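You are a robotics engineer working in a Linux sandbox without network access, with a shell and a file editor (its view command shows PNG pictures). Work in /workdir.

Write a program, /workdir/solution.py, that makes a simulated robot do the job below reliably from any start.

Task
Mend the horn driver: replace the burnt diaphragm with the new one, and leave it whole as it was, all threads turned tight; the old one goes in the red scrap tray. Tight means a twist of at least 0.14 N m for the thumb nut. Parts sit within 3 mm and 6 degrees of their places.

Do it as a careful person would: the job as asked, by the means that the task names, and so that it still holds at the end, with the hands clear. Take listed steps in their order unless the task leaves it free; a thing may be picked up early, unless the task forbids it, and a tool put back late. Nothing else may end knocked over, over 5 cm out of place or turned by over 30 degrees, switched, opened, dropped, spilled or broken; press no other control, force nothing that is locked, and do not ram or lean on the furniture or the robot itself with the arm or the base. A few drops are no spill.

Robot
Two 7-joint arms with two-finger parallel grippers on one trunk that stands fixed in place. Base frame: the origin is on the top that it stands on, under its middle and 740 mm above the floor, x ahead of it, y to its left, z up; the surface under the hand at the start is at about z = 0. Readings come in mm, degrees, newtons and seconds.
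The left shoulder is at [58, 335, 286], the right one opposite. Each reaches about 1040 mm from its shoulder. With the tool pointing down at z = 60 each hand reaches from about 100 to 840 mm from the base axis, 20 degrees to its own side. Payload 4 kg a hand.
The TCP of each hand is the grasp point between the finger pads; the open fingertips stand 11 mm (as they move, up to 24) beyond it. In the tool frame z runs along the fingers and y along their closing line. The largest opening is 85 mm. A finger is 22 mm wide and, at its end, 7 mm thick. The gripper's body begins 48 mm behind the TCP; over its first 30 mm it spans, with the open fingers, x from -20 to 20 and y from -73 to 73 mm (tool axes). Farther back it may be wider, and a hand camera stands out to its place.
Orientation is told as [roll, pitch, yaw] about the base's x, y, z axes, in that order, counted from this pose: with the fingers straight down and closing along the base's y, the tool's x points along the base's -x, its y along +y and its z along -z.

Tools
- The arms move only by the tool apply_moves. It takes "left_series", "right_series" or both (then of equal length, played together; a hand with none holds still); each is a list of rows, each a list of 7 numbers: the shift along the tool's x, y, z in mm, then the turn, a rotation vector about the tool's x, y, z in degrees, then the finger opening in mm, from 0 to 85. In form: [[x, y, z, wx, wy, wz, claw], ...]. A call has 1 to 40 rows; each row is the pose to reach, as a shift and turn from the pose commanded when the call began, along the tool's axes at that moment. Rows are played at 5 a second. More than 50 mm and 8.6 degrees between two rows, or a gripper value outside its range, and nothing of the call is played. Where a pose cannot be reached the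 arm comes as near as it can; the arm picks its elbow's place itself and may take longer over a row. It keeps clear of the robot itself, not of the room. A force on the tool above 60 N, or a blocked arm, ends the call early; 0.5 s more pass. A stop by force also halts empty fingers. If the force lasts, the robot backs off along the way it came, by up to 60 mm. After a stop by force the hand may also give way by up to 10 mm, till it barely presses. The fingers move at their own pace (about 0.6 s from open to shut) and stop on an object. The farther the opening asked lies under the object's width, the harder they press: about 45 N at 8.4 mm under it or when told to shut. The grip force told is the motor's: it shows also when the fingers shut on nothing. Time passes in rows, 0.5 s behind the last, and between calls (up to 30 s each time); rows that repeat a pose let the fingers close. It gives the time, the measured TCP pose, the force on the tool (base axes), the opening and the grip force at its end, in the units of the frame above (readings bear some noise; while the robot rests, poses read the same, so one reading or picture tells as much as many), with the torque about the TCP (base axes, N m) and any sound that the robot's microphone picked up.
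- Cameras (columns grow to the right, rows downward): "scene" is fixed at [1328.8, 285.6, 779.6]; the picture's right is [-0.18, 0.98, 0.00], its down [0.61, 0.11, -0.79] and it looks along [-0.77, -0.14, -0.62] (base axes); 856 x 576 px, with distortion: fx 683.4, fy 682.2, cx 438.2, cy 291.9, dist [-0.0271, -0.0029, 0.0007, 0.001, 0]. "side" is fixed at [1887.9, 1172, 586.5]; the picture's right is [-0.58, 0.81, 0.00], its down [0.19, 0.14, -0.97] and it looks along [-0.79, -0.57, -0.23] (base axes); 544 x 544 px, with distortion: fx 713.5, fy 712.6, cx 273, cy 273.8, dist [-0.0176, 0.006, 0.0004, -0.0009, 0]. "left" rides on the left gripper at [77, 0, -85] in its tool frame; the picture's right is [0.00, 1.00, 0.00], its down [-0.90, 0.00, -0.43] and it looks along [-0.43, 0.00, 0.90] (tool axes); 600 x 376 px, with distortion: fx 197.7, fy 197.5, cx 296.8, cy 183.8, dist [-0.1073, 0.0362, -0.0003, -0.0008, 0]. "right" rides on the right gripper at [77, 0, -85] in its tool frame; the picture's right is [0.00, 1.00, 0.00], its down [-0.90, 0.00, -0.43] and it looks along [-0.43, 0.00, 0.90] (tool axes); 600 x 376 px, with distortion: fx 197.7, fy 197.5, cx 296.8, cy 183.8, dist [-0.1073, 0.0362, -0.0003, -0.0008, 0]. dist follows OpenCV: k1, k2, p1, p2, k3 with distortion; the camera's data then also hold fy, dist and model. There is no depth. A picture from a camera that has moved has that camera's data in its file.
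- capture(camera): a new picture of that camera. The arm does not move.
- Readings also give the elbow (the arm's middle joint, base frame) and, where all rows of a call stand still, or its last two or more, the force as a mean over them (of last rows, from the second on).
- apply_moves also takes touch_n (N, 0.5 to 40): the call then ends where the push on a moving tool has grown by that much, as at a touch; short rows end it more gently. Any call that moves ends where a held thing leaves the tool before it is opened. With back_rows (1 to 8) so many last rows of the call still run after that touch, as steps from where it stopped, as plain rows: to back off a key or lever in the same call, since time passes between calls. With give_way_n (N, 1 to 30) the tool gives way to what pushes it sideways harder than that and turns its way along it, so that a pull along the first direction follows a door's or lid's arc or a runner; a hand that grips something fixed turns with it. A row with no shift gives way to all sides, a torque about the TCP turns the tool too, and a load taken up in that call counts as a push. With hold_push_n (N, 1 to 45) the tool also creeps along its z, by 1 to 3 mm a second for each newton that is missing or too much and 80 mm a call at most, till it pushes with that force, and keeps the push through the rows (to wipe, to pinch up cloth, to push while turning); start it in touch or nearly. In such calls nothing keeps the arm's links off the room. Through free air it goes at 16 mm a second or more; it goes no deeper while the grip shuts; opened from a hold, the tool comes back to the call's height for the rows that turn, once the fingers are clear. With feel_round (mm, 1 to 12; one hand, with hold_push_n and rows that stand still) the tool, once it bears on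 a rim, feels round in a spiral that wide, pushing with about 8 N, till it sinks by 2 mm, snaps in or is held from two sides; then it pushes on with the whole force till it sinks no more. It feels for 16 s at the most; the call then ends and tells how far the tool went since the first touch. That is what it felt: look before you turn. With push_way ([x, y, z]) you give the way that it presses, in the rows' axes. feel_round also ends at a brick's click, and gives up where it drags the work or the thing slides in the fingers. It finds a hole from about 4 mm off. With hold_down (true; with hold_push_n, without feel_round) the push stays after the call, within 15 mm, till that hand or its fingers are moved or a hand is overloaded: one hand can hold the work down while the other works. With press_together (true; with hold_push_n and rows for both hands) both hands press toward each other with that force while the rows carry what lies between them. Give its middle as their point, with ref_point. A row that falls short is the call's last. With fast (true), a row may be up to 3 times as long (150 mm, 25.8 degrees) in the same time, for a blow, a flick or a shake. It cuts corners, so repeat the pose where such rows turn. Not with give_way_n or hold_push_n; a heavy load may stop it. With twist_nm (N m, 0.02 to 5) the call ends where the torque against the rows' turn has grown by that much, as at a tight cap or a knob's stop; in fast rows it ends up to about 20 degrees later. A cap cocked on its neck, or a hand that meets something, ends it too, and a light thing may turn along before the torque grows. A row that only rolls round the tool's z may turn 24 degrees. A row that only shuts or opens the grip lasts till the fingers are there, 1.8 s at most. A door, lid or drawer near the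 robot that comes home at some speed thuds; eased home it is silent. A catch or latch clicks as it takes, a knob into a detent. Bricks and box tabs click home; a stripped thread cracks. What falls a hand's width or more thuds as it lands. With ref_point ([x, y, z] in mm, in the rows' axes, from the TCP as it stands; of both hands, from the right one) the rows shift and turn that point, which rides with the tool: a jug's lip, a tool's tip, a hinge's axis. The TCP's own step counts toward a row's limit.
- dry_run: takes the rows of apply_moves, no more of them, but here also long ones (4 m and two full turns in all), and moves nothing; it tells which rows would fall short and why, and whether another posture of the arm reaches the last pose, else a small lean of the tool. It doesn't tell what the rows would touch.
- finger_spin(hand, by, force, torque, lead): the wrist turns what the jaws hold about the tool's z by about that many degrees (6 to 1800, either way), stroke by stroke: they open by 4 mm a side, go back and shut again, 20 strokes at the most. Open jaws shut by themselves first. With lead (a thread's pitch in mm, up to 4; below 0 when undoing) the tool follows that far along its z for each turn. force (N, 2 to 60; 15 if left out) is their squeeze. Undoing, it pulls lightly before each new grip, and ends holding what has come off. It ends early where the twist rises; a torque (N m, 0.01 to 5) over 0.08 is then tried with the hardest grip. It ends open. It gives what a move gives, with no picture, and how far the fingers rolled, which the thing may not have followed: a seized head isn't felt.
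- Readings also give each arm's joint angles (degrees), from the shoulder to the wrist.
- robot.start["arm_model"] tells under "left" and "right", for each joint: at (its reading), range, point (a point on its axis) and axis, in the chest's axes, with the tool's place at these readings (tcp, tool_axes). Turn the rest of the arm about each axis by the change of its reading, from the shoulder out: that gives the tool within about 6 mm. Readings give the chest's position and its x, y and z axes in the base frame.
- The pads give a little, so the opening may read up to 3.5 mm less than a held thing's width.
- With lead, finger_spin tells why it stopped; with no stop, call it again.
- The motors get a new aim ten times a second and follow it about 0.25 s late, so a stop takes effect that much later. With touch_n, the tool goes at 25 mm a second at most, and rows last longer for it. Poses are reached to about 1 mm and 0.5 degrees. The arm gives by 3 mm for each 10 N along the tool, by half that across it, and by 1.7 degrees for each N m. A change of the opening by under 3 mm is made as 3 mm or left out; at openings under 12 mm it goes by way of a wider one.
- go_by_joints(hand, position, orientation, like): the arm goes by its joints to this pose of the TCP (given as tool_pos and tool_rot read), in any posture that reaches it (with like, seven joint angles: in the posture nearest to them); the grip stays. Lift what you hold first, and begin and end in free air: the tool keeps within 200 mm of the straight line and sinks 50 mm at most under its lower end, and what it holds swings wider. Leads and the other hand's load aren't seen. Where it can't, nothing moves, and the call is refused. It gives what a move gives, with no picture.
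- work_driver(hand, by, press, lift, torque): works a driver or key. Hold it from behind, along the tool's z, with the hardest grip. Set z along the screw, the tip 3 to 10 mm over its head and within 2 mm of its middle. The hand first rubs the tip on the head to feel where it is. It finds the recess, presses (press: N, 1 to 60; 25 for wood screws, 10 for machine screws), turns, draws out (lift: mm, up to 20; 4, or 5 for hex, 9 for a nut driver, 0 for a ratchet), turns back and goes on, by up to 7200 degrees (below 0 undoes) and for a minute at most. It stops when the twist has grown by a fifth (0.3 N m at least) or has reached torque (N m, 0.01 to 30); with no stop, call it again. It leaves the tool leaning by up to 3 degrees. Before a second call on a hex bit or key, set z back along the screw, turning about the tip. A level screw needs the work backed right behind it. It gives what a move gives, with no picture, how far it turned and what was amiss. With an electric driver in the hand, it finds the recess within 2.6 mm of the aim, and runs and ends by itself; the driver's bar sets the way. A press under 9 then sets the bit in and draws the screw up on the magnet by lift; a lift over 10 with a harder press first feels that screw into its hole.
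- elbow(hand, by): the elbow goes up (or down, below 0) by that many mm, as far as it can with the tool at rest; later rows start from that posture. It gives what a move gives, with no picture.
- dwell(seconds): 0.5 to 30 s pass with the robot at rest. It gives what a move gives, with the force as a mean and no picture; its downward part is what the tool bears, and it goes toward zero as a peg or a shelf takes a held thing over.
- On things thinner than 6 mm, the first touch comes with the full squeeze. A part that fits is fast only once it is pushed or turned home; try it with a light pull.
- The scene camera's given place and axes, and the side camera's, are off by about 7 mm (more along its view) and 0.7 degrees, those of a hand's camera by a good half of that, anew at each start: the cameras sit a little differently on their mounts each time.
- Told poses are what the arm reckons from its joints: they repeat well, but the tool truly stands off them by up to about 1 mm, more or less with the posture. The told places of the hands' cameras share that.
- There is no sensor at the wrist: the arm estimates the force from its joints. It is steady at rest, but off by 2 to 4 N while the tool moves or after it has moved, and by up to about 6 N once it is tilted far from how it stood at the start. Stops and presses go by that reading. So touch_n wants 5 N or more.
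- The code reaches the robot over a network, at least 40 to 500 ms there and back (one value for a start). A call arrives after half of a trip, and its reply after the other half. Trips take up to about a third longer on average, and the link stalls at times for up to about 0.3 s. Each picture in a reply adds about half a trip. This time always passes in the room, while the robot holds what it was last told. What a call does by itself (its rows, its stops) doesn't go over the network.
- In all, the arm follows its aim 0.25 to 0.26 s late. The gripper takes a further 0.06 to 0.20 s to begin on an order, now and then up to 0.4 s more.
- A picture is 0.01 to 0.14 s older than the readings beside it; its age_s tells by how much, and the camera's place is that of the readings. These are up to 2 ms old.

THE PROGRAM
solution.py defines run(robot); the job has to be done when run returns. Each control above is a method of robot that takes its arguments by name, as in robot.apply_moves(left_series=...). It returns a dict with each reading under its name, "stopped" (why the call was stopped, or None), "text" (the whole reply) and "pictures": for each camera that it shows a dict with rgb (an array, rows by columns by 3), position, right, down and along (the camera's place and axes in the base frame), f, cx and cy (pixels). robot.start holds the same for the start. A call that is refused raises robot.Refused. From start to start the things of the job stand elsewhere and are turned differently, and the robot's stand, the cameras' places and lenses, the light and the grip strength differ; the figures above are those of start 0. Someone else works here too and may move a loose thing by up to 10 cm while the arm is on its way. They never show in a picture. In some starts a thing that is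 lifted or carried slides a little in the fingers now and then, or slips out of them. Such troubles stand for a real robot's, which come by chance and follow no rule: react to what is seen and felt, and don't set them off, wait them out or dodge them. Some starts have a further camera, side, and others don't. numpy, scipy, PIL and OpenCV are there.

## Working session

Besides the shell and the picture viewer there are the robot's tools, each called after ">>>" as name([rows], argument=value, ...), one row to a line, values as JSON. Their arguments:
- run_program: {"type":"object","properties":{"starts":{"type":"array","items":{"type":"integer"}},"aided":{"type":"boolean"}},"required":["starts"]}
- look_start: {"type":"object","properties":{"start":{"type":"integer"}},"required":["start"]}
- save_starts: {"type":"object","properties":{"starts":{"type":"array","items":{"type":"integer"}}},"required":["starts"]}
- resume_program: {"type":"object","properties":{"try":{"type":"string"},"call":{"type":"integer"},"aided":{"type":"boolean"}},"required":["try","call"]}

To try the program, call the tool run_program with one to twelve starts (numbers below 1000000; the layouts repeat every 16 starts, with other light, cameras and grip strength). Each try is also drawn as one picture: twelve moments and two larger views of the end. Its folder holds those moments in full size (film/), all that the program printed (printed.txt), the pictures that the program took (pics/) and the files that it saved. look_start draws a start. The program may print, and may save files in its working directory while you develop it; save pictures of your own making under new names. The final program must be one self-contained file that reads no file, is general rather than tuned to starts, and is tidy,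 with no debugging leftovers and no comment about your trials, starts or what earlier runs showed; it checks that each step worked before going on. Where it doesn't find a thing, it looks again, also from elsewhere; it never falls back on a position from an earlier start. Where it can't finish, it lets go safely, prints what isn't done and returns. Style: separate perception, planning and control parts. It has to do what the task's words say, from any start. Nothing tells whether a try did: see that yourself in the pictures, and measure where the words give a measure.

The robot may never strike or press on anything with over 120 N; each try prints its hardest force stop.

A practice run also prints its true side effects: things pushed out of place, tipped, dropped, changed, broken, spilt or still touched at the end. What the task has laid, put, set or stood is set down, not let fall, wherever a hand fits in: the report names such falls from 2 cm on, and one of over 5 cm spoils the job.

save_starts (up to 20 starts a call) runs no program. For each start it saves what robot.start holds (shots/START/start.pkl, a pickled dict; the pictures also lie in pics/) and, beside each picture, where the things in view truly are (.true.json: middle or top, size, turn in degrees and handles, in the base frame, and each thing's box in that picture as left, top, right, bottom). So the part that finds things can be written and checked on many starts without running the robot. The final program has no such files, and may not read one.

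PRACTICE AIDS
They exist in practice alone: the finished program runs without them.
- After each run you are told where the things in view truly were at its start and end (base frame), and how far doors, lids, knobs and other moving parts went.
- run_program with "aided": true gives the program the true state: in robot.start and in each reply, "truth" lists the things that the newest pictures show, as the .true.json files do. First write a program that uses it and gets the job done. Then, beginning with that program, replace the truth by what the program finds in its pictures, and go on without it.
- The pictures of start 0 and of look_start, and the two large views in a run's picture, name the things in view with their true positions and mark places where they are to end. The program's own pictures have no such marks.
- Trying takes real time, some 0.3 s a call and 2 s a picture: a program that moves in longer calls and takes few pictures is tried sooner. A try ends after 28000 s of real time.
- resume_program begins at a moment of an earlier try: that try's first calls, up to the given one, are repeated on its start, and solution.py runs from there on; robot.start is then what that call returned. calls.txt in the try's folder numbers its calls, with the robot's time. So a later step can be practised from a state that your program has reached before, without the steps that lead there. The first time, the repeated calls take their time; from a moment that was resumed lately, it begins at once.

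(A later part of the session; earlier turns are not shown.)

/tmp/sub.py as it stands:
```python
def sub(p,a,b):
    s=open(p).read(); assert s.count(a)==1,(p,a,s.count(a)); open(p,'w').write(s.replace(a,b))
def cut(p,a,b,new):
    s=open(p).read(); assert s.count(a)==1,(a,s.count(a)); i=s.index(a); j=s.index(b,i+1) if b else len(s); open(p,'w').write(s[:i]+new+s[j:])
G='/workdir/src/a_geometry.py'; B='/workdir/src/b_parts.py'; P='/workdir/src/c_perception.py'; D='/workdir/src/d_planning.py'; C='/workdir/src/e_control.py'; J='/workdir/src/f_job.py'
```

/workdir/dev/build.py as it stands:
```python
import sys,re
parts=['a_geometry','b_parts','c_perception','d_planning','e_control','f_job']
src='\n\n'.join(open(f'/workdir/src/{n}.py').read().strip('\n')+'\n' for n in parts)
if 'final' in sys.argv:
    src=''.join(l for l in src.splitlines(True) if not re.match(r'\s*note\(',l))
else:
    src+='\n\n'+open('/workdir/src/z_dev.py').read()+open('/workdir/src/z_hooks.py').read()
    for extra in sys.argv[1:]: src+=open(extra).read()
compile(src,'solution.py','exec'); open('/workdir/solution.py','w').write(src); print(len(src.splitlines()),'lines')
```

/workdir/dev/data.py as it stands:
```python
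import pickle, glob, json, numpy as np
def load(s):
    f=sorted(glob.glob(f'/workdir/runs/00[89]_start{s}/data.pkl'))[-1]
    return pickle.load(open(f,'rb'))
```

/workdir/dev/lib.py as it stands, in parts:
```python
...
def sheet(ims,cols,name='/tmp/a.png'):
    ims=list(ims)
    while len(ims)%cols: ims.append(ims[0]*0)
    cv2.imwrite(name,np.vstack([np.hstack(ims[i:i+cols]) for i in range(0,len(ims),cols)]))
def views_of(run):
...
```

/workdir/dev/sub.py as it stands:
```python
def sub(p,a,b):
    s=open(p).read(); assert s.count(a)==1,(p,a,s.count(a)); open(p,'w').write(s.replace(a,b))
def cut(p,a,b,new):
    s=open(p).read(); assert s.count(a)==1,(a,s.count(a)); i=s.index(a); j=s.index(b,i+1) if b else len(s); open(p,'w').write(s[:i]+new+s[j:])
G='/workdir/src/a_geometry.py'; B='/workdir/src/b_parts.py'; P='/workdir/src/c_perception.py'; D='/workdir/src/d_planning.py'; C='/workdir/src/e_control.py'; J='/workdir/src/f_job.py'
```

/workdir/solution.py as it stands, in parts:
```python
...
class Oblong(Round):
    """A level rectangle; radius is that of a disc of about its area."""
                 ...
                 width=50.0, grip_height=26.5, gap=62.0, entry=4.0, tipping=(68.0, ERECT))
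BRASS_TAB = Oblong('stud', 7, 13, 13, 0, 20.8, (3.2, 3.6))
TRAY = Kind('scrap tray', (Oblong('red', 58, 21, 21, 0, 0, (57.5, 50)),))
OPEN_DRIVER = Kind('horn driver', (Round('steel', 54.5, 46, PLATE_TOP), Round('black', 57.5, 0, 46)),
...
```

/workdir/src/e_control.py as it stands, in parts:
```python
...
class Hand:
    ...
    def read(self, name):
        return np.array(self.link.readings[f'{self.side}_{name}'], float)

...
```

>>> run_program(starts=[137,138,139,140,141,142,143,144,145,146])

```text
start 137: the program ran to its end; ended at 1132 s after 382 calls; force stops 0; side effects: none; picture: runs/032_start137/film.png
truly, at the start (base frame, mm): horn driver middle [286.0, 172.0, 34.0], turned -157.0 degrees; new diaphragm middle [680.0, -410.0, 27.0], turned -3.0 degrees; driver back cover middle [286.0, 172.0, 62.0], turned -157.0 degrees; thumb nut middle [302.0, 134.0, 71.0], turned -157.0 degrees; thumb nut middle [311.0, 206.0, 71.0], turned -157.0 degrees; thumb nut middle [244.0, 177.0, 71.0], turned -157.0 degrees; red scrap tray top [715.0, -226.0, 15.0], turned -139.0 degrees; teal tour t-shirt middle [684.0, 299.0, 41.0], its own corners (two of the hem, then the upper outer ends) [[640.0, 163.0, 2.0], [666.0, 299.0, 1.0], [761.0, 213.0, 3.0], [605.0, 229.0, 1.0]], the middle of its top edge [693.0, 438.0, 9.0], 13% lying open; horn driver leaflet middle [630.0, 11.0, 133.0], turned 7.0 degrees
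truly, at the end (base frame, mm): horn driver middle [286.0, 173.0, 34.0], turned -157.0 degrees; new diaphragm middle [286.0, 173.0, 59.0], turned -156.0 degrees; driver back cover middle [286.0, 174.0, 61.0], turned -156.0 degrees; thumb nut middle [303.0, 134.0, 71.0], turned -78.0 degrees; thumb nut middle [311.0, 206.0, 71.0], turned 14.0 degrees; thumb nut middle [244.0, 177.0, 71.0], turned -43.0 degrees; burnt diaphragm middle [715.0, -226.0, 23.0], turned -153.0 degrees; red scrap tray top [715.0, -226.0, 15.0], turned -139.0 degrees
The horn driver is mended.
t 1131.6

start 138: the program ran to its end; ended at 1133 s after 356 calls; force stops 0; side effects: none; picture: runs/032_start138/film.png
truly, at the start (base frame, mm): horn driver middle [265.0, 325.0, 34.0], turned 153.0 degrees; new diaphragm middle [693.0, -412.0, 27.0], turned -2.0 degrees; driver back cover middle [265.0, 325.0, 62.0], turned 153.0 degrees; thumb nut middle [246.0, 288.0, 71.0], turned 153.0 degrees; thumb nut middle [306.0, 328.0, 71.0], turned 153.0 degrees; thumb nut middle [241.0, 360.0, 71.0], turned 153.0 degrees; red scrap tray top [742.0, -291.0, 15.0], turned -41.0 degrees; horn driver leaflet middle [665.0, -43.0, 133.0], turned 8.0 degrees
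truly, at the end (base frame, mm): horn driver middle [264.0, 325.0, 34.0], turned 153.0 degrees; new diaphragm middle [265.0, 326.0, 59.0], turned 153.0 degrees; driver back cover middle [264.0, 326.0, 61.0], turned 152.0 degrees; thumb nut middle [245.0, 288.0, 71.0], turned -99.0 degrees; thumb nut middle [306.0, 328.0, 71.0], turned -128.0 degrees; thumb nut middle [242.0, 361.0, 71.0], turned -57.0 degrees; burnt diaphragm middle [743.0, -291.0, 23.0], turned 78.0 degrees; red scrap tray top [743.0, -291.0, 15.0], turned -41.0 degrees
The horn driver is mended.
t 1132.5

start 139: the program ran to its end; ended at 1161 s after 421 calls; force stops 0; side effects: none; picture: runs/032_start139/film.png
truly, at the start (base frame, mm): horn driver middle [497.0, 366.0, 34.0], turned -169.0 degrees; new diaphragm middle [803.0, -250.0, 27.0], turned -1.0 degrees; driver back cover middle [497.0, 366.0, 62.0], turned -169.0 degrees; thumb nut middle [505.0, 325.0, 71.0], turned -169.0 degrees; thumb nut middle [529.0, 393.0, 71.0], turned -169.0 degrees; thumb nut middle [457.0, 380.0, 71.0], turned -169.0 degrees; red scrap tray top [737.0, -83.0, 15.0], turned -77.0 degrees; horn driver leaflet middle [586.0, 129.0, 133.0], turned 5.0 degrees; horn driver work board middle [644.0, -188.0, 10.0], turned -1.0 degrees; teal tour t-shirt middle [734.0, 449.0, 41.0], its own corners (two of the hem, then the upper outer ends) [[690.0, 313.0, 2.0], [716.0, 449.0, 1.0], [811.0, 363.0, 3.0], [655.0, 379.0, 1.0]], the middle of its top edge [743.0, 588.0, 9.0], 13% lying open; scrap tray middle [737.0, -83.0, 24.0], turned -77.0 degrees
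truly, at the end (base frame, mm): horn driver middle [496.0, 368.0, 34.0], turned -169.0 degrees; new diaphragm middle [497.0, 369.0, 59.0], turned -168.0 degrees; driver back cover middle [497.0, 369.0, 61.0], turned -169.0 degrees; thumb nut middle [504.0, 327.0, 71.0], turned -84.0 degrees; thumb nut middle [528.0, 396.0, 71.0], turned -21.0 degrees; thumb nut middle [456.0, 382.0, 71.0], turned -39.0 degrees; burnt diaphragm middle [738.0, -84.0, 23.0], turned 179.0 degrees; red scrap tray top [737.0, -83.0, 15.0], turned -77.0 degrees
The horn driver is mended.
t 1161.3

start 140: the program ran to its end; ended at 1248 s after 413 calls; force stops 0; side effects: none; picture: runs/032_start140/film.png
truly, at the start (base frame, mm): horn driver middle [220.0, 518.0, 34.0], turned -166.0 degrees; new diaphragm middle [681.0, -272.0, 27.0], turned 1.0 degrees; driver back cover middle [220.0, 518.0, 62.0], turned -166.0 degrees; thumb nut middle [230.0, 477.0, 71.0], turned -166.0 degrees; thumb nut middle [251.0, 547.0, 71.0], turned -166.0 degrees; thumb nut middle [180.0, 530.0, 71.0], turned -166.0 degrees; red scrap tray top [645.0, -148.0, 15.0], turned 149.0 degrees; horn driver leaflet middle [481.0, 141.0, 133.0], turned 8.0 degrees; horn driver work board middle [520.0, -214.0, 10.0], turned 1.0 degrees; scrap tray middle [645.0, -148.0, 24.0], turned 149.0 degrees
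truly, at the end (base frame, mm): horn driver middle [220.0, 519.0, 34.0], turned -167.0 degrees; new diaphragm middle [220.0, 519.0, 59.0], turned -167.0 degrees; driver back cover middle [220.0, 519.0, 61.0], turned -168.0 degrees; thumb nut middle [229.0, 478.0, 71.0], turned -72.0 degrees; thumb nut middle [251.0, 547.0, 71.0], turned -69.0 degrees; thumb nut middle [180.0, 531.0, 71.0], turned -145.0 degrees; burnt diaphragm middle [645.0, -147.0, 23.0], turned 179.0 degrees; red scrap tray top [645.0, -147.0, 15.0], turned 149.0 degrees
The horn driver is mended.
t 1247.7

start 141: the program ran to its end; ended at 1226 s after 453 calls; force stops 0; side effects: none; picture: runs/032_start141/film.png
truly, at the start (base frame, mm): horn driver middle [421.0, 351.0, 34.0], turned 122.0 degrees; new diaphragm middle [691.0, -216.0, 27.0], turned -1.0 degrees; driver back cover middle [421.0, 351.0, 62.0], turned 122.0 degrees; thumb nut middle [385.0, 329.0, 71.0], turned 122.0 degrees; thumb nut middle [458.0, 331.0, 71.0], turned 122.0 degrees; thumb nut middle [419.0, 393.0, 71.0], turned 122.0 degrees; red scrap tray top [813.0, -107.0, 15.0], turned -1.0 degrees; horn driver leaflet middle [515.0, 139.0, 133.0], turned -5.0 degrees; teal tour t-shirt middle [634.0, 449.0, 41.0], its own corners (two of the hem, then the upper outer ends) [[590.0, 313.0, 2.0], [616.0, 449.0, 1.0], [711.0, 363.0, 3.0], [555.0, 379.0, 1.0]], the middle of its top edge [643.0, 588.0, 9.0], 13% lying open; horn driver work board middle [532.0, -154.0, 10.0], turned -1.0 degrees
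truly, at the end (base frame, mm): horn driver middle [421.0, 349.0, 34.0], turned 123.0 degrees; new diaphragm middle [421.0, 350.0, 59.0], turned 123.0 degrees; driver back cover middle [422.0, 349.0, 61.0], turned 123.0 degrees; thumb nut middle [386.0, 327.0, 71.0], turned -173.0 degrees; thumb nut middle [458.0, 330.0, 71.0], turned 149.0 degrees; thumb nut middle [419.0, 391.0, 71.0], turned 61.0 degrees; burnt diaphragm middle [810.0, -106.0, 23.0], turned -93.0 degrees; red scrap tray top [813.0, -107.0, 15.0], turned -1.0 degrees
The horn driver is mended.
t 1226.2

start 142: the program ran to its end; ended at 1185 s after 441 calls; force stops 0; side effects: none; picture: runs/032_start142/film.png
truly, at the start (base frame, mm): horn driver middle [463.0, 270.0, 34.0], turned -127.0 degrees; new diaphragm middle [798.0, -512.0, 27.0], turned -3.0 degrees; driver back cover middle [463.0, 270.0, 62.0], turned -127.0 degrees; thumb nut middle [496.0, 245.0, 71.0], turned -127.0 degrees; thumb nut middle [468.0, 312.0, 71.0], turned -127.0 degrees; thumb nut middle [424.0, 254.0, 71.0], turned -127.0 degrees; red scrap tray top [706.0, -334.0, 15.0], turned -78.0 degrees; horn driver leaflet middle [627.0, -60.0, 133.0], turned -3.0 degrees; teal tour t-shirt middle [684.0, 199.0, 41.0], its own corners (two of the hem, then the upper outer ends) [[640.0, 63.0, 2.0], [666.0, 199.0, 1.0], [761.0, 113.0, 3.0], [605.0, 129.0, 1.0]], the middle of its top edge [693.0, 338.0, 9.0], 13% lying open; scrap tray middle [706.0, -334.0, 24.0], turned -78.0 degrees
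truly, at the end (base frame, mm): horn driver middle [463.0, 269.0, 34.0], turned -128.0 degrees; new diaphragm middle [463.0, 269.0, 59.0], turned -127.0 degrees; driver back cover middle [464.0, 269.0, 61.0], turned -127.0 degrees; thumb nut middle [496.0, 243.0, 71.0], turned -17.0 degrees; thumb nut middle [469.0, 311.0, 71.0], turned -41.0 degrees; thumb nut middle [424.0, 253.0, 71.0], turned -46.0 degrees; burnt diaphragm middle [706.0, -334.0, 23.0], turned -153.0 degrees; red scrap tray top [706.0, -334.0, 15.0], turned -78.0 degrees
The horn driver is mended.
t 1184.6

start 143: the program ran to its end; ended at 1109 s after 411 calls; force stops 0; side effects: none; picture: runs/032_start143/film.png
truly, at the start (base frame, mm): horn driver middle [405.0, 415.0, 34.0], turned 149.0 degrees; new diaphragm middle [710.0, -243.0, 27.0], turned -5.0 degrees; driver back cover middle [405.0, 415.0, 62.0], turned 149.0 degrees; thumb nut middle [383.0, 379.0, 71.0], turned 149.0 degrees; thumb nut middle [447.0, 415.0, 71.0], turned 149.0 degrees; thumb nut middle [384.0, 452.0, 71.0], turned 149.0 degrees; red scrap tray top [747.0, -96.0, 15.0], turned -42.0 degrees; horn driver leaflet middle [594.0, 146.0, 133.0], turned 4.0 degrees; horn driver work board middle [556.0, -169.0, 10.0], turned -5.0 degrees; teal tour t-shirt middle [734.0, 449.0, 41.0], its own corners (two of the hem, then the upper outer ends) [[690.0, 313.0, 2.0], [716.0, 449.0, 1.0], [811.0, 363.0, 3.0], [655.0, 379.0, 1.0]], the middle of its top edge [743.0, 588.0, 9.0], 13% lying open
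truly, at the end (base frame, mm): horn driver middle [405.0, 415.0, 34.0], turned 150.0 degrees; new diaphragm middle [405.0, 416.0, 59.0], turned 149.0 degrees; driver back cover middle [406.0, 415.0, 61.0], turned 150.0 degrees; thumb nut middle [384.0, 379.0, 71.0], turned -60.0 degrees; thumb nut middle [447.0, 415.0, 71.0], turned -123.0 degrees; thumb nut middle [384.0, 451.0, 71.0], turned -55.0 degrees; burnt diaphragm middle [747.0, -97.0, 23.0], turned 124.0 degrees; red scrap tray top [747.0, -96.0, 15.0], turned -42.0 degrees
The horn driver is mended.
t 1109.1

start 144: the program ran to its end; ended at 1140 s after 402 calls; force stops 0; side effects: none; picture: runs/032_start144/film.png
truly, at the start (base frame, mm): horn driver middle [362.0, 375.0, 34.0], turned 144.0 degrees; new diaphragm middle [733.0, -318.0, 27.0], turned -1.0 degrees; driver back cover middle [362.0, 375.0, 62.0], turned 144.0 degrees; thumb nut middle [337.0, 341.0, 71.0], turned 144.0 degrees; thumb nut middle [404.0, 370.0, 71.0], turned 144.0 degrees; thumb nut middle [345.0, 413.0, 71.0], turned 144.0 degrees; red scrap tray top [766.0, -183.0, 15.0], turned -2.0 degrees; horn driver leaflet middle [606.0, 76.0, 133.0], turned 4.0 degrees; teal tour t-shirt middle [734.0, 349.0, 41.0], its own corners (two of the hem, then the upper outer ends) [[690.0, 213.0, 2.0], [716.0, 349.0, 1.0], [811.0, 263.0, 3.0], [655.0, 279.0, 1.0]], the middle of its top edge [743.0, 488.0, 9.0], 13% lying open
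truly, at the end (base frame, mm): horn driver middle [362.0, 376.0, 34.0], turned 143.0 degrees; new diaphragm middle [362.0, 376.0, 59.0], turned 144.0 degrees; driver back cover middle [363.0, 376.0, 61.0], turned 144.0 degrees; thumb nut middle [337.0, 342.0, 71.0], turned -128.0 degrees; thumb nut middle [404.0, 371.0, 71.0], turned -131.0 degrees; thumb nut middle [345.0, 415.0, 71.0], turned -34.0 degrees; burnt diaphragm middle [767.0, -184.0, 23.0], turned 150.0 degrees; red scrap tray top [767.0, -183.0, 15.0], turned -2.0 degrees
The horn driver is mended.
t 1139.7

start 145: the program ran to its end; ended at 1134 s after 380 calls; force stops 0; side effects: none; picture: runs/032_start145/film.png
truly, at the start (base frame, mm): horn driver middle [294.0, 242.0, 34.0], turned 108.0 degrees; new diaphragm middle [721.0, -423.0, 27.0], turned 4.0 degrees; driver back cover middle [294.0, 242.0, 62.0], turned 108.0 degrees; thumb nut middle [254.0, 230.0, 71.0], turned 108.0 degrees; thumb nut middle [325.0, 214.0, 71.0], turned 108.0 degrees; thumb nut middle [303.0, 284.0, 71.0], turned 108.0 degrees; red scrap tray top [700.0, -285.0, 15.0], turned -179.0 degrees; horn driver leaflet middle [656.0, -33.0, 133.0], turned -2.0 degrees
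truly, at the end (base frame, mm): horn driver middle [294.0, 242.0, 34.0], turned 107.0 degrees; new diaphragm middle [294.0, 242.0, 59.0], turned 109.0 degrees; driver back cover middle [295.0, 243.0, 61.0], turned 107.0 degrees; thumb nut middle [254.0, 230.0, 71.0], turned -127.0 degrees; thumb nut middle [325.0, 214.0, 71.0], turned -167.0 degrees; thumb nut middle [304.0, 283.0, 71.0], turned -29.0 degrees; burnt diaphragm middle [701.0, -285.0, 23.0], turned 107.0 degrees; red scrap tray top [700.0, -285.0, 15.0], turned -179.0 degrees
The horn driver is mended.
t 1134.0

start 146: the program ran to its end; ended at 1169 s after 413 calls; force stops 0; side effects: none; picture: runs/032_start146/film.png
truly, at the start (base frame, mm): horn driver middle [333.0, 396.0, 34.0], turned 174.0 degrees; new diaphragm middle [696.0, -240.0, 27.0], turned -3.0 degrees; driver back cover middle [333.0, 396.0, 62.0], turned 174.0 degrees; thumb nut middle [328.0, 354.0, 71.0], turned 174.0 degrees; thumb nut middle [371.0, 413.0, 71.0], turned 174.0 degrees; thumb nut middle [299.0, 421.0, 71.0], turned 174.0 degrees; red scrap tray top [677.0, -115.0, 15.0], turned -62.0 degrees; horn driver leaflet middle [532.0, 141.0, 133.0], turned 7.0 degrees; teal tour t-shirt middle [584.0, 449.0, 41.0], its own corners (two of the hem, then the upper outer ends) [[540.0, 313.0, 2.0], [566.0, 449.0, 1.0], [661.0, 363.0, 3.0], [505.0, 379.0, 1.0]], the middle of its top edge [593.0, 588.0, 9.0], 13% lying open; horn driver work board middle [539.0, -172.0, 10.0], turned -3.0 degrees; scrap tray middle [677.0, -115.0, 24.0], turned -62.0 degrees
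truly, at the end (base frame, mm): horn driver middle [332.0, 398.0, 34.0], turned 173.0 degrees; new diaphragm middle [332.0, 398.0, 59.0], turned 173.0 degrees; driver back cover middle [333.0, 398.0, 61.0], turned 173.0 degrees; thumb nut middle [327.0, 356.0, 71.0], turned -117.0 degrees; thumb nut middle [371.0, 414.0, 71.0], turned -110.0 degrees; thumb nut middle [299.0, 423.0, 71.0], turned -16.0 degrees; burnt diaphragm middle [677.0, -115.0, 23.0], turned 148.0 degrees; red scrap tray top [677.0, -115.0, 15.0], turned -62.0 degrees
The horn driver is mended.
t 1169.0
```

```bash
cd /workdir; for r in runs/032_*; do grep -E "seated|TROUBLE" $r/log.txt | cut -c1-220; done; cat > /tmp/t7.py <<'EOF'
exec(open('/workdir/dev/lib.py').read())
V=views_of('032_start143')
ims=[cv2.resize(np.uint8(V[k].rgb)[...,::-1],None,fx=1.1,fy=1.1,interpolation=cv2.INTER_CUBIC) for k in (3,4,9,10)]
sheet(ims,2)
EOF
python3 /tmp/t7.py
```

```text
  592.7 seated [-0.58, 0.05, 1.09] 0.33 -0.42 0.99
  575.0 seated [-0.19, 0.8, -0.04] 0.68 -1.14 1.0
  639.1 seated [1.04, 0.08, 0.64] 0.37 1.83 0.97
  678.1 seated [0.21, -0.37, 0.62] 0.8 0.53 0.97
  686.2 seated [-0.45, 0.79, 0.7] 0.52 0.53 0.96
  630.6 seated [-0.11, 0.08, 0.31] 0.15 1.6 0.97
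  606.8 seated [-0.13, 0.28, 0.59] 1.1 -0.63 0.98
  631.2 seated [-0.42, 0.16, -0.02] 1.36 1.27 0.78
  604.2 seated [-0.57, 0.79, 0.84] 0.64 0.54 1.0
  648.5 seated [-0.12, 0.18, 0.67] 0.1 0.05 0.97
```

View /tmp/a.png

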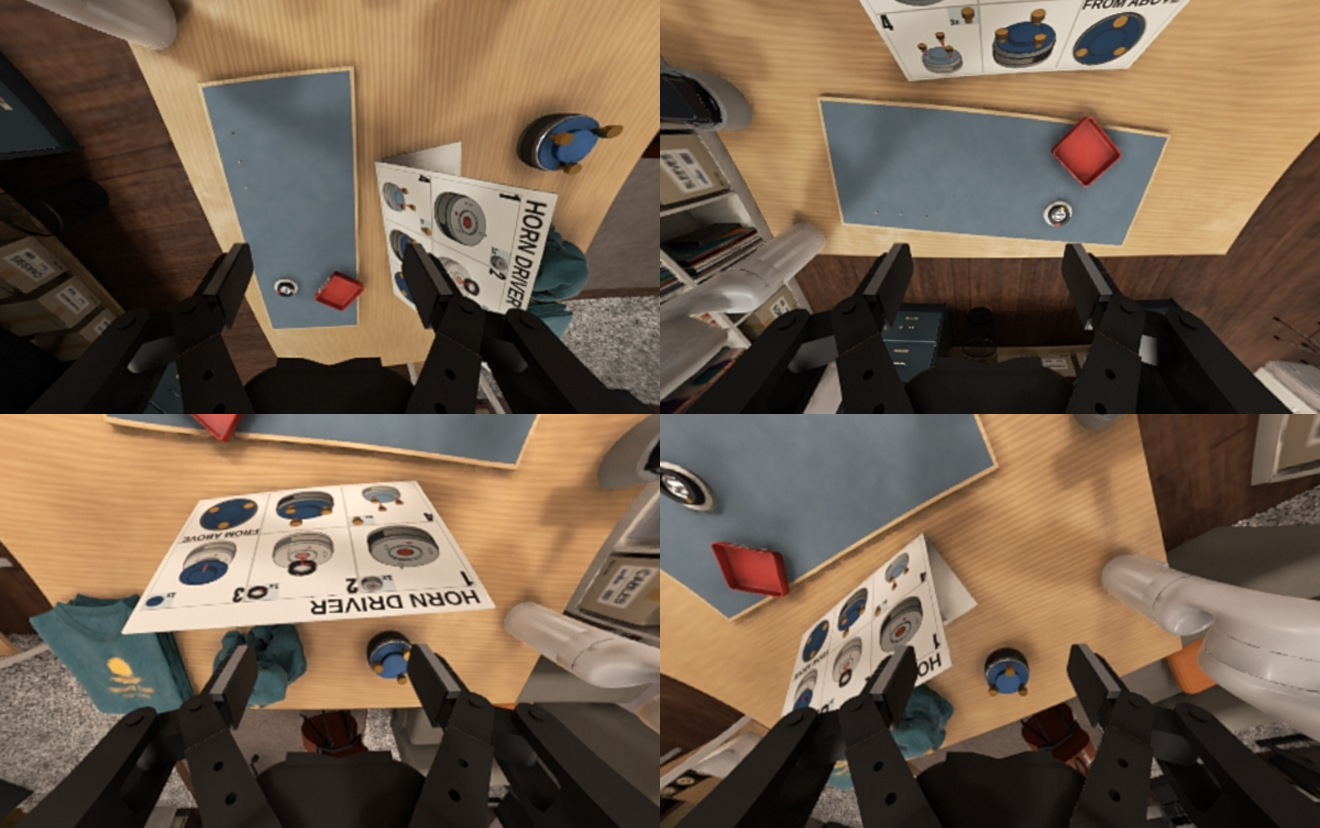

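View /workdir/runs/032_start143/film.png

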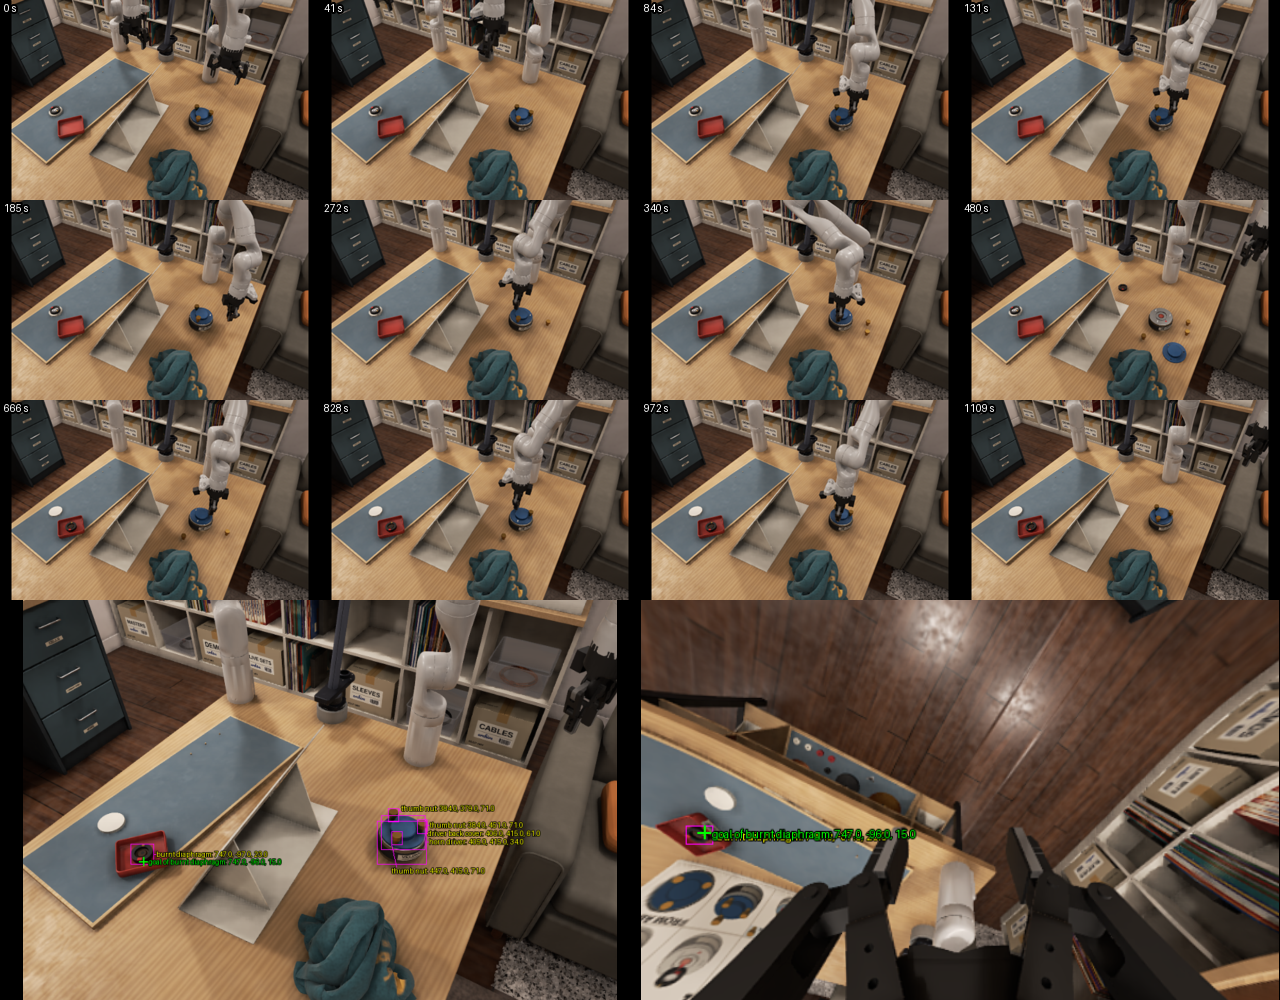

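```bash
cd /workdir && python3 - <<'EOF'
exec(open('/workdir/dev/sub.py').read())
sub(B,"BRASS_TAB = Oblong('stud', 7, 13, 13, 0, 20.8, (3.2, 3.6))\n","BRASS_TAB = Oblong('stud', 7, 13, 13, 0, 20.8, (3.2, 3.6))  # a diaphragm's second tab; warm like a stud\n")
EOF
python3 dev/build.py final; python3 dev/lint.py; grep -nE "note\b|print\(|open\(|pickle|truth|debug|TODO|trial|start [0-9]|runs?/" solution.py; grep -n "#" solution.py | grep -v "====" | cut -c1-150; awk 'length>120' solution.py | wc -l; python3 -m pyflakes solution.py 2>&1 | head
```

```text
2200 lines
unused def run
unused arg edges eye
2168:                print(f'{trouble}; trying again')
2188:        print(f'Nothing is done: {trouble}.')
2195:        print('The horn driver is mended.')
2197:        print(f'Stopped, as {trouble}. Not done: {"; ".join(step[0] for step in steps)}.')
27:# Geometry
103:# A tool pose is [x, y, z, yaw, lean_x, lean_y]: fingers down and turned by yaw, which counts
104:# whole turns of the wrist, then tipped by the lean, a level rotation vector.
201:    rounds: tuple          # the first is the one to look for
202:    marks: tuple = ()      # rounds off the axis, which tell the yaw
203:    period: float = 360.0  # yaw after which it looks the same
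204:    width: float = 0.0     # between the pads
206:    gap: float = 0.0       # finger opening to come and go with
207:    entry: float = 0.0     # how far it sinks onto the driver from the first contact
208:    ledge: float = 0.0     # height of what lies under the fingertips
209:    tipping: tuple = ()    # overturned, it is let go at the first tilt and settles at the second
248:ERECT, DROOPING, LEVEL, INVERTED = 0.0, 75.0, 90.0, 180.0  # tilts at which a nut can rest
258:BRASS_TAB = Oblong('stud', 7, 13, 13, 0, 20.8, (3.2, 3.6))  # a diaphragm's second tab; warm like a stud
279:# Perception
282:WIDE_SEARCH = (9, 6, 4, 2.5, 2)  # pixels within which edges are sought, round after round
857:# Planning
870:    seat: Frame = None       # its place in the driver's frame
872:    lost: bool = False       # fell or was not where expected: to be searched for
873:    found_anew: bool = False  # by a search, and not yet confirmed from close by
874:    turned: float = 0.0      # a seated nut: degrees from tight
875:    leads: tuple = ()        # further places where the survey saw its like, until it is confirmed
1341:# Control
1344:HOVER = 30.0  # how far above its working pose a hand comes and goes
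1374:        self.load, self.hold = None, None  # the held part and its frame in the tool
1375:        self.firm = True                   # whether the load still sits as it was taken
1598:# The job: looking
1875:# The job: handling
1880:    TIGHT_TWIST = (0.18, 0.24)  # N m; the lower one where the fingers slip at the higher
2061:# The job: its steps
0
python3.13: No module named pyflakes
```

>>> run_program(starts=[147,148,149,150,151,152,153,154,155,156])

```text
start 147: the program ran to its end; ended at 1310 s after 457 calls; force stops 0; side effects: none; picture: runs/033_start147/film.png
truly, at the start (base frame, mm): horn driver middle [357.0, 266.0, 34.0], turned -91.0 degrees; new diaphragm middle [718.0, -448.0, 27.0], turned 0.0 degrees; driver back cover middle [357.0, 266.0, 62.0], turned -91.0 degrees; thumb nut middle [399.0, 265.0, 71.0], turned -91.0 degrees; thumb nut middle [337.0, 302.0, 71.0], turned -91.0 degrees; thumb nut middle [335.0, 230.0, 71.0], turned -91.0 degrees; red scrap tray top [643.0, -272.0, 15.0], turned 89.0 degrees; horn driver leaflet middle [632.0, -100.0, 133.0], turned 0.0 degrees; scrap tray middle [643.0, -272.0, 24.0], turned 89.0 degrees
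truly, at the end (base frame, mm): horn driver middle [357.0, 266.0, 34.0], turned -91.0 degrees; new diaphragm middle [357.0, 265.0, 59.0], turned -91.0 degrees; driver back cover middle [357.0, 266.0, 61.0], turned -91.0 degrees; thumb nut middle [399.0, 265.0, 71.0], turned -20.0 degrees; thumb nut middle [336.0, 302.0, 71.0], turned 151.0 degrees; thumb nut middle [335.0, 229.0, 71.0], turned 14.0 degrees; burnt diaphragm middle [643.0, -272.0, 23.0], turned 134.0 degrees; red scrap tray top [643.0, -272.0, 15.0], turned 89.0 degrees
the burnt diaphragm slipped out of the fingers; trying again
the new diaphragm has shifted in the fingers; trying again
the thumb nut 3 slipped out of the fingers; trying again
The horn driver is mended.

start 148: the program ran to its end; ended at 1296 s after 416 calls; force stops 0; side effects: none; picture: runs/033_start148/film.png
truly, at the start (base frame, mm): horn driver middle [243.0, 252.0, 34.0], turned -178.0 degrees; new diaphragm middle [718.0, -367.0, 27.0], turned 0.0 degrees; driver back cover middle [243.0, 252.0, 62.0], turned -178.0 degrees; thumb nut middle [245.0, 210.0, 71.0], turned -178.0 degrees; thumb nut middle [279.0, 275.0, 71.0], turned -178.0 degrees; thumb nut middle [206.0, 272.0, 71.0], turned -178.0 degrees; red scrap tray top [838.0, -258.0, 15.0], turned 0.0 degrees; horn driver leaflet middle [642.0, 18.0, 133.0], turned -9.0 degrees; teal tour t-shirt middle [734.0, 349.0, 41.0], its own corners (two of the hem, then the upper outer ends) [[690.0, 213.0, 2.0], [716.0, 349.0, 1.0], [811.0, 263.0, 3.0], [655.0, 279.0, 1.0]], the middle of its top edge [743.0, 488.0, 9.0], 13% lying open
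truly, at the end (base frame, mm): horn driver middle [244.0, 253.0, 34.0], turned -178.0 degrees; new diaphragm middle [244.0, 253.0, 59.0], turned -177.0 degrees; driver back cover middle [243.0, 253.0, 61.0], turned -178.0 degrees; thumb nut middle [245.0, 211.0, 71.0], turned -40.0 degrees; thumb nut middle [279.0, 275.0, 71.0], turned 11.0 degrees; thumb nut middle [207.0, 272.0, 71.0], turned -45.0 degrees; burnt diaphragm middle [838.0, -259.0, 23.0], turned 74.0 degrees; red scrap tray top [838.0, -258.0, 15.0], turned 0.0 degrees
The horn driver is mended.

start 149: the program ran to its end; ended at 1195 s after 424 calls; force stops 0; side effects: none; picture: runs/033_start149/film.png
truly, at the start (base frame, mm): horn driver middle [407.0, 407.0, 34.0], turned 129.0 degrees; new diaphragm middle [677.0, -261.0, 27.0], turned 2.0 degrees; driver back cover middle [407.0, 407.0, 62.0], turned 129.0 degrees; thumb nut middle [374.0, 380.0, 71.0], turned 129.0 degrees; thumb nut middle [446.0, 392.0, 71.0], turned 129.0 degrees; thumb nut middle [400.0, 448.0, 71.0], turned 129.0 degrees; red scrap tray top [637.0, -89.0, 15.0], turned -81.0 degrees; horn driver leaflet middle [540.0, 119.0, 133.0], turned -5.0 degrees; horn driver work board middle [515.0, -207.0, 10.0], turned 2.0 degrees; scrap tray middle [637.0, -89.0, 24.0], turned -81.0 degrees; teal tour t-shirt middle [684.0, 449.0, 41.0], its own corners (two of the hem, then the upper outer ends) [[640.0, 313.0, 2.0], [666.0, 449.0, 1.0], [761.0, 363.0, 3.0], [605.0, 379.0, 1.0]], the middle of its top edge [693.0, 588.0, 9.0], 13% lying open
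truly, at the end (base frame, mm): horn driver middle [405.0, 406.0, 34.0], turned 131.0 degrees; new diaphragm middle [406.0, 406.0, 59.0], turned 131.0 degrees; driver back cover middle [405.0, 406.0, 61.0], turned 130.0 degrees; thumb nut middle [373.0, 379.0, 71.0], turned -146.0 degrees; thumb nut middle [445.0, 393.0, 71.0], turned -148.0 degrees; thumb nut middle [397.0, 448.0, 71.0], turned -106.0 degrees; burnt diaphragm middle [637.0, -89.0, 23.0], turned 54.0 degrees; red scrap tray top [637.0, -89.0, 15.0], turned -81.0 degrees
The horn driver is mended.

start 150: the program ran to its end; ended at 1494 s after 540 calls; force stops 0; side effects: none; picture: runs/033_start150/film.png
truly, at the start (base frame, mm): horn driver middle [361.0, 171.0, 34.0], turned -178.0 degrees; new diaphragm middle [736.0, -409.0, 27.0], turned -3.0 degrees; driver back cover middle [361.0, 171.0, 62.0], turned -178.0 degrees; thumb nut middle [363.0, 129.0, 71.0], turned -178.0 degrees; thumb nut middle [396.0, 194.0, 71.0], turned -178.0 degrees; thumb nut middle [324.0, 191.0, 71.0], turned -178.0 degrees; red scrap tray top [703.0, -222.0, 15.0], turned 52.0 degrees; teal tour t-shirt middle [684.0, 299.0, 41.0], its own corners (two of the hem, then the upper outer ends) [[640.0, 163.0, 2.0], [666.0, 299.0, 1.0], [761.0, 213.0, 3.0], [605.0, 229.0, 1.0]], the middle of its top edge [693.0, 438.0, 9.0], 13% lying open; horn driver leaflet middle [642.0, -29.0, 133.0], turned 1.0 degrees
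truly, at the end (base frame, mm): horn driver middle [361.0, 174.0, 34.0], turned -177.0 degrees; new diaphragm middle [361.0, 173.0, 59.0], turned -178.0 degrees; driver back cover middle [361.0, 174.0, 61.0], turned -176.0 degrees; thumb nut middle [363.0, 132.0, 71.0], turned -110.0 degrees; thumb nut middle [396.0, 197.0, 71.0], turned -54.0 degrees; thumb nut middle [323.0, 193.0, 71.0], turned -45.0 degrees; burnt diaphragm middle [704.0, -222.0, 23.0], turned -170.0 degrees; red scrap tray top [703.0, -222.0, 15.0], turned 52.0 degrees
the thumb nut 1 slipped out of the fingers; trying again
the new diaphragm slipped out of the fingers; trying again
The horn driver is mended.

start 151: the program ran to its end; ended at 1182 s after 429 calls; force stops 0; side effects: none; picture: runs/033_start151/film.png
truly, at the start (base frame, mm): horn driver middle [364.0, 369.0, 34.0], turned -141.0 degrees; new diaphragm middle [718.0, -222.0, 27.0], turned 7.0 degrees; driver back cover middle [364.0, 369.0, 62.0], turned -141.0 degrees; thumb nut middle [390.0, 337.0, 71.0], turned -141.0 degrees; thumb nut middle [379.0, 409.0, 71.0], turned -141.0 degrees; thumb nut middle [322.0, 363.0, 71.0], turned -141.0 degrees; red scrap tray top [654.0, -52.0, 15.0], turned -77.0 degrees; horn driver leaflet middle [574.0, 147.0, 133.0], turned -4.0 degrees; scrap tray middle [654.0, -52.0, 24.0], turned -77.0 degrees; horn driver work board middle [552.0, -181.0, 10.0], turned 7.0 degrees; teal tour t-shirt middle [734.0, 449.0, 41.0], its own corners (two of the hem, then the upper outer ends) [[690.0, 313.0, 2.0], [716.0, 449.0, 1.0], [811.0, 363.0, 3.0], [655.0, 379.0, 1.0]], the middle of its top edge [743.0, 588.0, 9.0], 13% lying open
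truly, at the end (base frame, mm): horn driver middle [362.0, 369.0, 34.0], turned -141.0 degrees; new diaphragm middle [361.0, 369.0, 59.0], turned -141.0 degrees; driver back cover middle [362.0, 369.0, 61.0], turned -140.0 degrees; thumb nut middle [388.0, 336.0, 71.0], turned -72.0 degrees; thumb nut middle [377.0, 408.0, 71.0], turned 6.0 degrees; thumb nut middle [320.0, 362.0, 71.0], turned -48.0 degrees; burnt diaphragm middle [655.0, -52.0, 23.0], turned 117.0 degrees; red scrap tray top [654.0, -52.0, 15.0], turned -77.0 degrees
The horn driver is mended.

start 152: the program ran to its end; ended at 1313 s after 462 calls; force stops 0; side effects: none; picture: runs/033_start152/film.png
truly, at the start (base frame, mm): horn driver middle [437.0, 284.0, 34.0], turned 107.0 degrees; new diaphragm middle [766.0, -359.0, 27.0], turned -7.0 degrees; driver back cover middle [437.0, 284.0, 62.0], turned 107.0 degrees; thumb nut middle [397.0, 271.0, 71.0], turned 107.0 degrees; thumb nut middle [468.0, 255.0, 71.0], turned 107.0 degrees; thumb nut middle [447.0, 325.0, 71.0], turned 107.0 degrees; red scrap tray top [739.0, -197.0, 15.0], turned 73.0 degrees; horn driver leaflet middle [614.0, 64.0, 133.0], turned -4.0 degrees; teal tour t-shirt middle [734.0, 349.0, 41.0], its own corners (two of the hem, then the upper outer ends) [[690.0, 213.0, 2.0], [716.0, 349.0, 1.0], [811.0, 263.0, 3.0], [655.0, 279.0, 1.0]], the middle of its top edge [743.0, 488.0, 9.0], 13% lying open
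truly, at the end (base frame, mm): horn driver middle [436.0, 283.0, 34.0], turned 106.0 degrees; new diaphragm middle [436.0, 283.0, 59.0], turned 106.0 degrees; driver back cover middle [436.0, 284.0, 61.0], turned 106.0 degrees; thumb nut middle [396.0, 271.0, 71.0], turned -139.0 degrees; thumb nut middle [466.0, 254.0, 71.0], turned -63.0 degrees; thumb nut middle [446.0, 324.0, 71.0], turned -160.0 degrees; burnt diaphragm middle [740.0, -196.0, 23.0], turned 103.0 degrees; red scrap tray top [739.0, -197.0, 15.0], turned 73.0 degrees
the new diaphragm has shifted in the fingers; trying again
the thumb nut 2 slipped out of the fingers; trying again
the thumb nut 3 slipped out of the fingers; trying again
The horn driver is mended.

start 153: the program ran to its end; ended at 1133 s after 414 calls; force stops 0; side effects: none; picture: runs/033_start153/film.png
truly, at the start (base frame, mm): horn driver middle [286.0, 172.0, 34.0], turned -157.0 degrees; new diaphragm middle [680.0, -410.0, 27.0], turned -3.0 degrees; driver back cover middle [286.0, 172.0, 62.0], turned -157.0 degrees; thumb nut middle [302.0, 134.0, 71.0], turned -157.0 degrees; thumb nut middle [311.0, 206.0, 71.0], turned -157.0 degrees; thumb nut middle [244.0, 177.0, 71.0], turned -157.0 degrees; red scrap tray top [715.0, -226.0, 15.0], turned -139.0 degrees; horn driver leaflet middle [630.0, 11.0, 133.0], turned 7.0 degrees; teal tour t-shirt middle [684.0, 299.0, 41.0], its own corners (two of the hem, then the upper outer ends) [[640.0, 163.0, 2.0], [666.0, 299.0, 1.0], [761.0, 213.0, 3.0], [605.0, 229.0, 1.0]], the middle of its top edge [693.0, 438.0, 9.0], 13% lying open; horn driver work board middle [523.0, -342.0, 10.0], turned -3.0 degrees
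truly, at the end (base frame, mm): horn driver middle [286.0, 172.0, 34.0], turned -157.0 degrees; new diaphragm middle [286.0, 172.0, 59.0], turned -156.0 degrees; driver back cover middle [286.0, 173.0, 61.0], turned -156.0 degrees; thumb nut middle [302.0, 134.0, 71.0], turned -74.0 degrees; thumb nut middle [311.0, 206.0, 71.0], turned 108.0 degrees; thumb nut middle [244.0, 177.0, 71.0], turned -63.0 degrees; burnt diaphragm middle [715.0, -226.0, 23.0], turned -153.0 degrees; red scrap tray top [715.0, -226.0, 15.0], turned -139.0 degrees
the thumb nut 1 has shifted in the fingers; trying again
the thumb nut 2 slipped out of the fingers; trying again
The horn driver is mended.

start 154: the program ran to its end; ended at 1147 s after 357 calls; force stops 0; side effects: none; picture: runs/033_start154/film.png
truly, at the start (base frame, mm): horn driver middle [265.0, 325.0, 34.0], turned 153.0 degrees; new diaphragm middle [693.0, -412.0, 27.0], turned -2.0 degrees; driver back cover middle [265.0, 325.0, 62.0], turned 153.0 degrees; thumb nut middle [246.0, 288.0, 71.0], turned 153.0 degrees; thumb nut middle [306.0, 328.0, 71.0], turned 153.0 degrees; thumb nut middle [241.0, 360.0, 71.0], turned 153.0 degrees; red scrap tray top [742.0, -291.0, 15.0], turned -41.0 degrees; horn driver leaflet middle [665.0, -43.0, 133.0], turned 8.0 degrees
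truly, at the end (base frame, mm): horn driver middle [264.0, 325.0, 34.0], turned 153.0 degrees; new diaphragm middle [265.0, 325.0, 59.0], turned 154.0 degrees; driver back cover middle [264.0, 326.0, 61.0], turned 153.0 degrees; thumb nut middle [245.0, 288.0, 71.0], turned -89.0 degrees; thumb nut middle [306.0, 328.0, 71.0], turned -114.0 degrees; thumb nut middle [241.0, 360.0, 71.0], turned -69.0 degrees; burnt diaphragm middle [742.0, -290.0, 23.0], turned 93.0 degrees; red scrap tray top [743.0, -291.0, 15.0], turned -41.0 degrees
The horn driver is mended.

start 155: the program ran to its end; ended at 1186 s after 417 calls; force stops 0; side effects: none; picture: runs/033_start155/film.png
truly, at the start (base frame, mm): horn driver middle [497.0, 366.0, 34.0], turned -169.0 degrees; new diaphragm middle [803.0, -250.0, 27.0], turned -1.0 degrees; driver back cover middle [497.0, 366.0, 62.0], turned -169.0 degrees; thumb nut middle [505.0, 325.0, 71.0], turned -169.0 degrees; thumb nut middle [529.0, 393.0, 71.0], turned -169.0 degrees; thumb nut middle [457.0, 380.0, 71.0], turned -169.0 degrees; red scrap tray top [737.0, -83.0, 15.0], turned -77.0 degrees; horn driver leaflet middle [586.0, 129.0, 133.0], turned 5.0 degrees; teal tour t-shirt middle [734.0, 449.0, 41.0], its own corners (two of the hem, then the upper outer ends) [[690.0, 313.0, 2.0], [716.0, 449.0, 1.0], [811.0, 363.0, 3.0], [655.0, 379.0, 1.0]], the middle of its top edge [743.0, 588.0, 9.0], 13% lying open
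truly, at the end (base frame, mm): horn driver middle [496.0, 367.0, 34.0], turned -170.0 degrees; new diaphragm middle [497.0, 367.0, 59.0], turned -169.0 degrees; driver back cover middle [497.0, 368.0, 61.0], turned -169.0 degrees; thumb nut middle [504.0, 326.0, 71.0], turned -80.0 degrees; thumb nut middle [528.0, 394.0, 71.0], turned -28.0 degrees; thumb nut middle [457.0, 381.0, 71.0], turned -66.0 degrees; burnt diaphragm middle [737.0, -83.0, 23.0], turned 178.0 degrees; red scrap tray top [737.0, -83.0, 15.0], turned -77.0 degrees
The horn driver is mended.

start 156: the program ran to its end; ended at 1259 s after 482 calls; force stops 0; side effects: none; picture: runs/033_start156/film.png
truly, at the start (base frame, mm): horn driver middle [220.0, 518.0, 34.0], turned -166.0 degrees; new diaphragm middle [681.0, -272.0, 27.0], turned 1.0 degrees; driver back cover middle [220.0, 518.0, 62.0], turned -166.0 degrees; thumb nut middle [230.0, 477.0, 71.0], turned -166.0 degrees; thumb nut middle [251.0, 547.0, 71.0], turned -166.0 degrees; thumb nut middle [180.0, 530.0, 71.0], turned -166.0 degrees; red scrap tray top [645.0, -148.0, 15.0], turned 149.0 degrees; horn driver leaflet middle [481.0, 141.0, 133.0], turned 8.0 degrees; teal tour t-shirt middle [584.0, 449.0, 41.0], its own corners (two of the hem, then the upper outer ends) [[540.0, 313.0, 2.0], [566.0, 449.0, 1.0], [661.0, 363.0, 3.0], [505.0, 379.0, 1.0]], the middle of its top edge [593.0, 588.0, 9.0], 13% lying open; horn driver work board middle [520.0, -214.0, 10.0], turned 1.0 degrees; scrap tray middle [645.0, -148.0, 24.0], turned 149.0 degrees
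truly, at the end (base frame, mm): horn driver middle [219.0, 518.0, 34.0], turned -168.0 degrees; new diaphragm middle [220.0, 518.0, 59.0], turned -167.0 degrees; driver back cover middle [219.0, 519.0, 61.0], turned -167.0 degrees; thumb nut middle [228.0, 477.0, 71.0], turned -78.0 degrees; thumb nut middle [250.0, 547.0, 71.0], turned -32.0 degrees; thumb nut middle [179.0, 531.0, 71.0], turned -104.0 degrees; burnt diaphragm middle [644.0, -148.0, 23.0], turned -150.0 degrees; red scrap tray top [645.0, -147.0, 15.0], turned 149.0 degrees
the cover slipped out of the fingers; trying again
the cover slipped out of the fingers; trying again
the burnt diaphragm slipped out of the fingers; trying again
the thumb nut 3 slipped out of the fingers; trying again
The horn driver is mended.
```

```bash
cd /workdir && cp solution.py dev/final_033.py && cat runs/02[5-9]_*/log.txt runs/03[0-2]_*/log.txt | grep "finger_spin" | sed -E 's/.*finger_spin //; s/[0-9.-]+/N/g' | sort | uniq -c; cat runs/02[5-9]_*/log.txt runs/03[0-2]_*/log.txt | grep -E "tighten .* True 2" | awk '{print int($3/60)*60}' | sort -n | uniq -c; cat runs/03[0-2]_*/log.txt | grep -iE "sound|crack|thud" | sed -E 's/[0-9.-]+/N/g' | cut -c1-160 | sort | uniq -c | sort -rn | head
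```

```text
    380 the twist at the wrist rose to the torque asked for fingers rolled: N | strokes: N | stopped: the twist at the wrist rose to the torque asked for
      8 the twist at the wrist rose to the torque asked for head pan, tilt: [N, N] | fingers rolled: N | strokes: N | stopped: the twist at the wrist rose to the torque asked for
      1 -600
      3 -180
      1 -120
      1 -60
    137 0
      1 120
      1 180
      1 240
      1  N    #N apply_moves stopped in row N (left hand): the held thing left the tool; the commanded pose is now the measured one heard: thud | stopped in row N (left
      1   N    #N apply_moves stopped in row N (right hand): the held thing left the tool; the commanded pose is now the measured one head pan, tilt: [N, N] | heard: th
```

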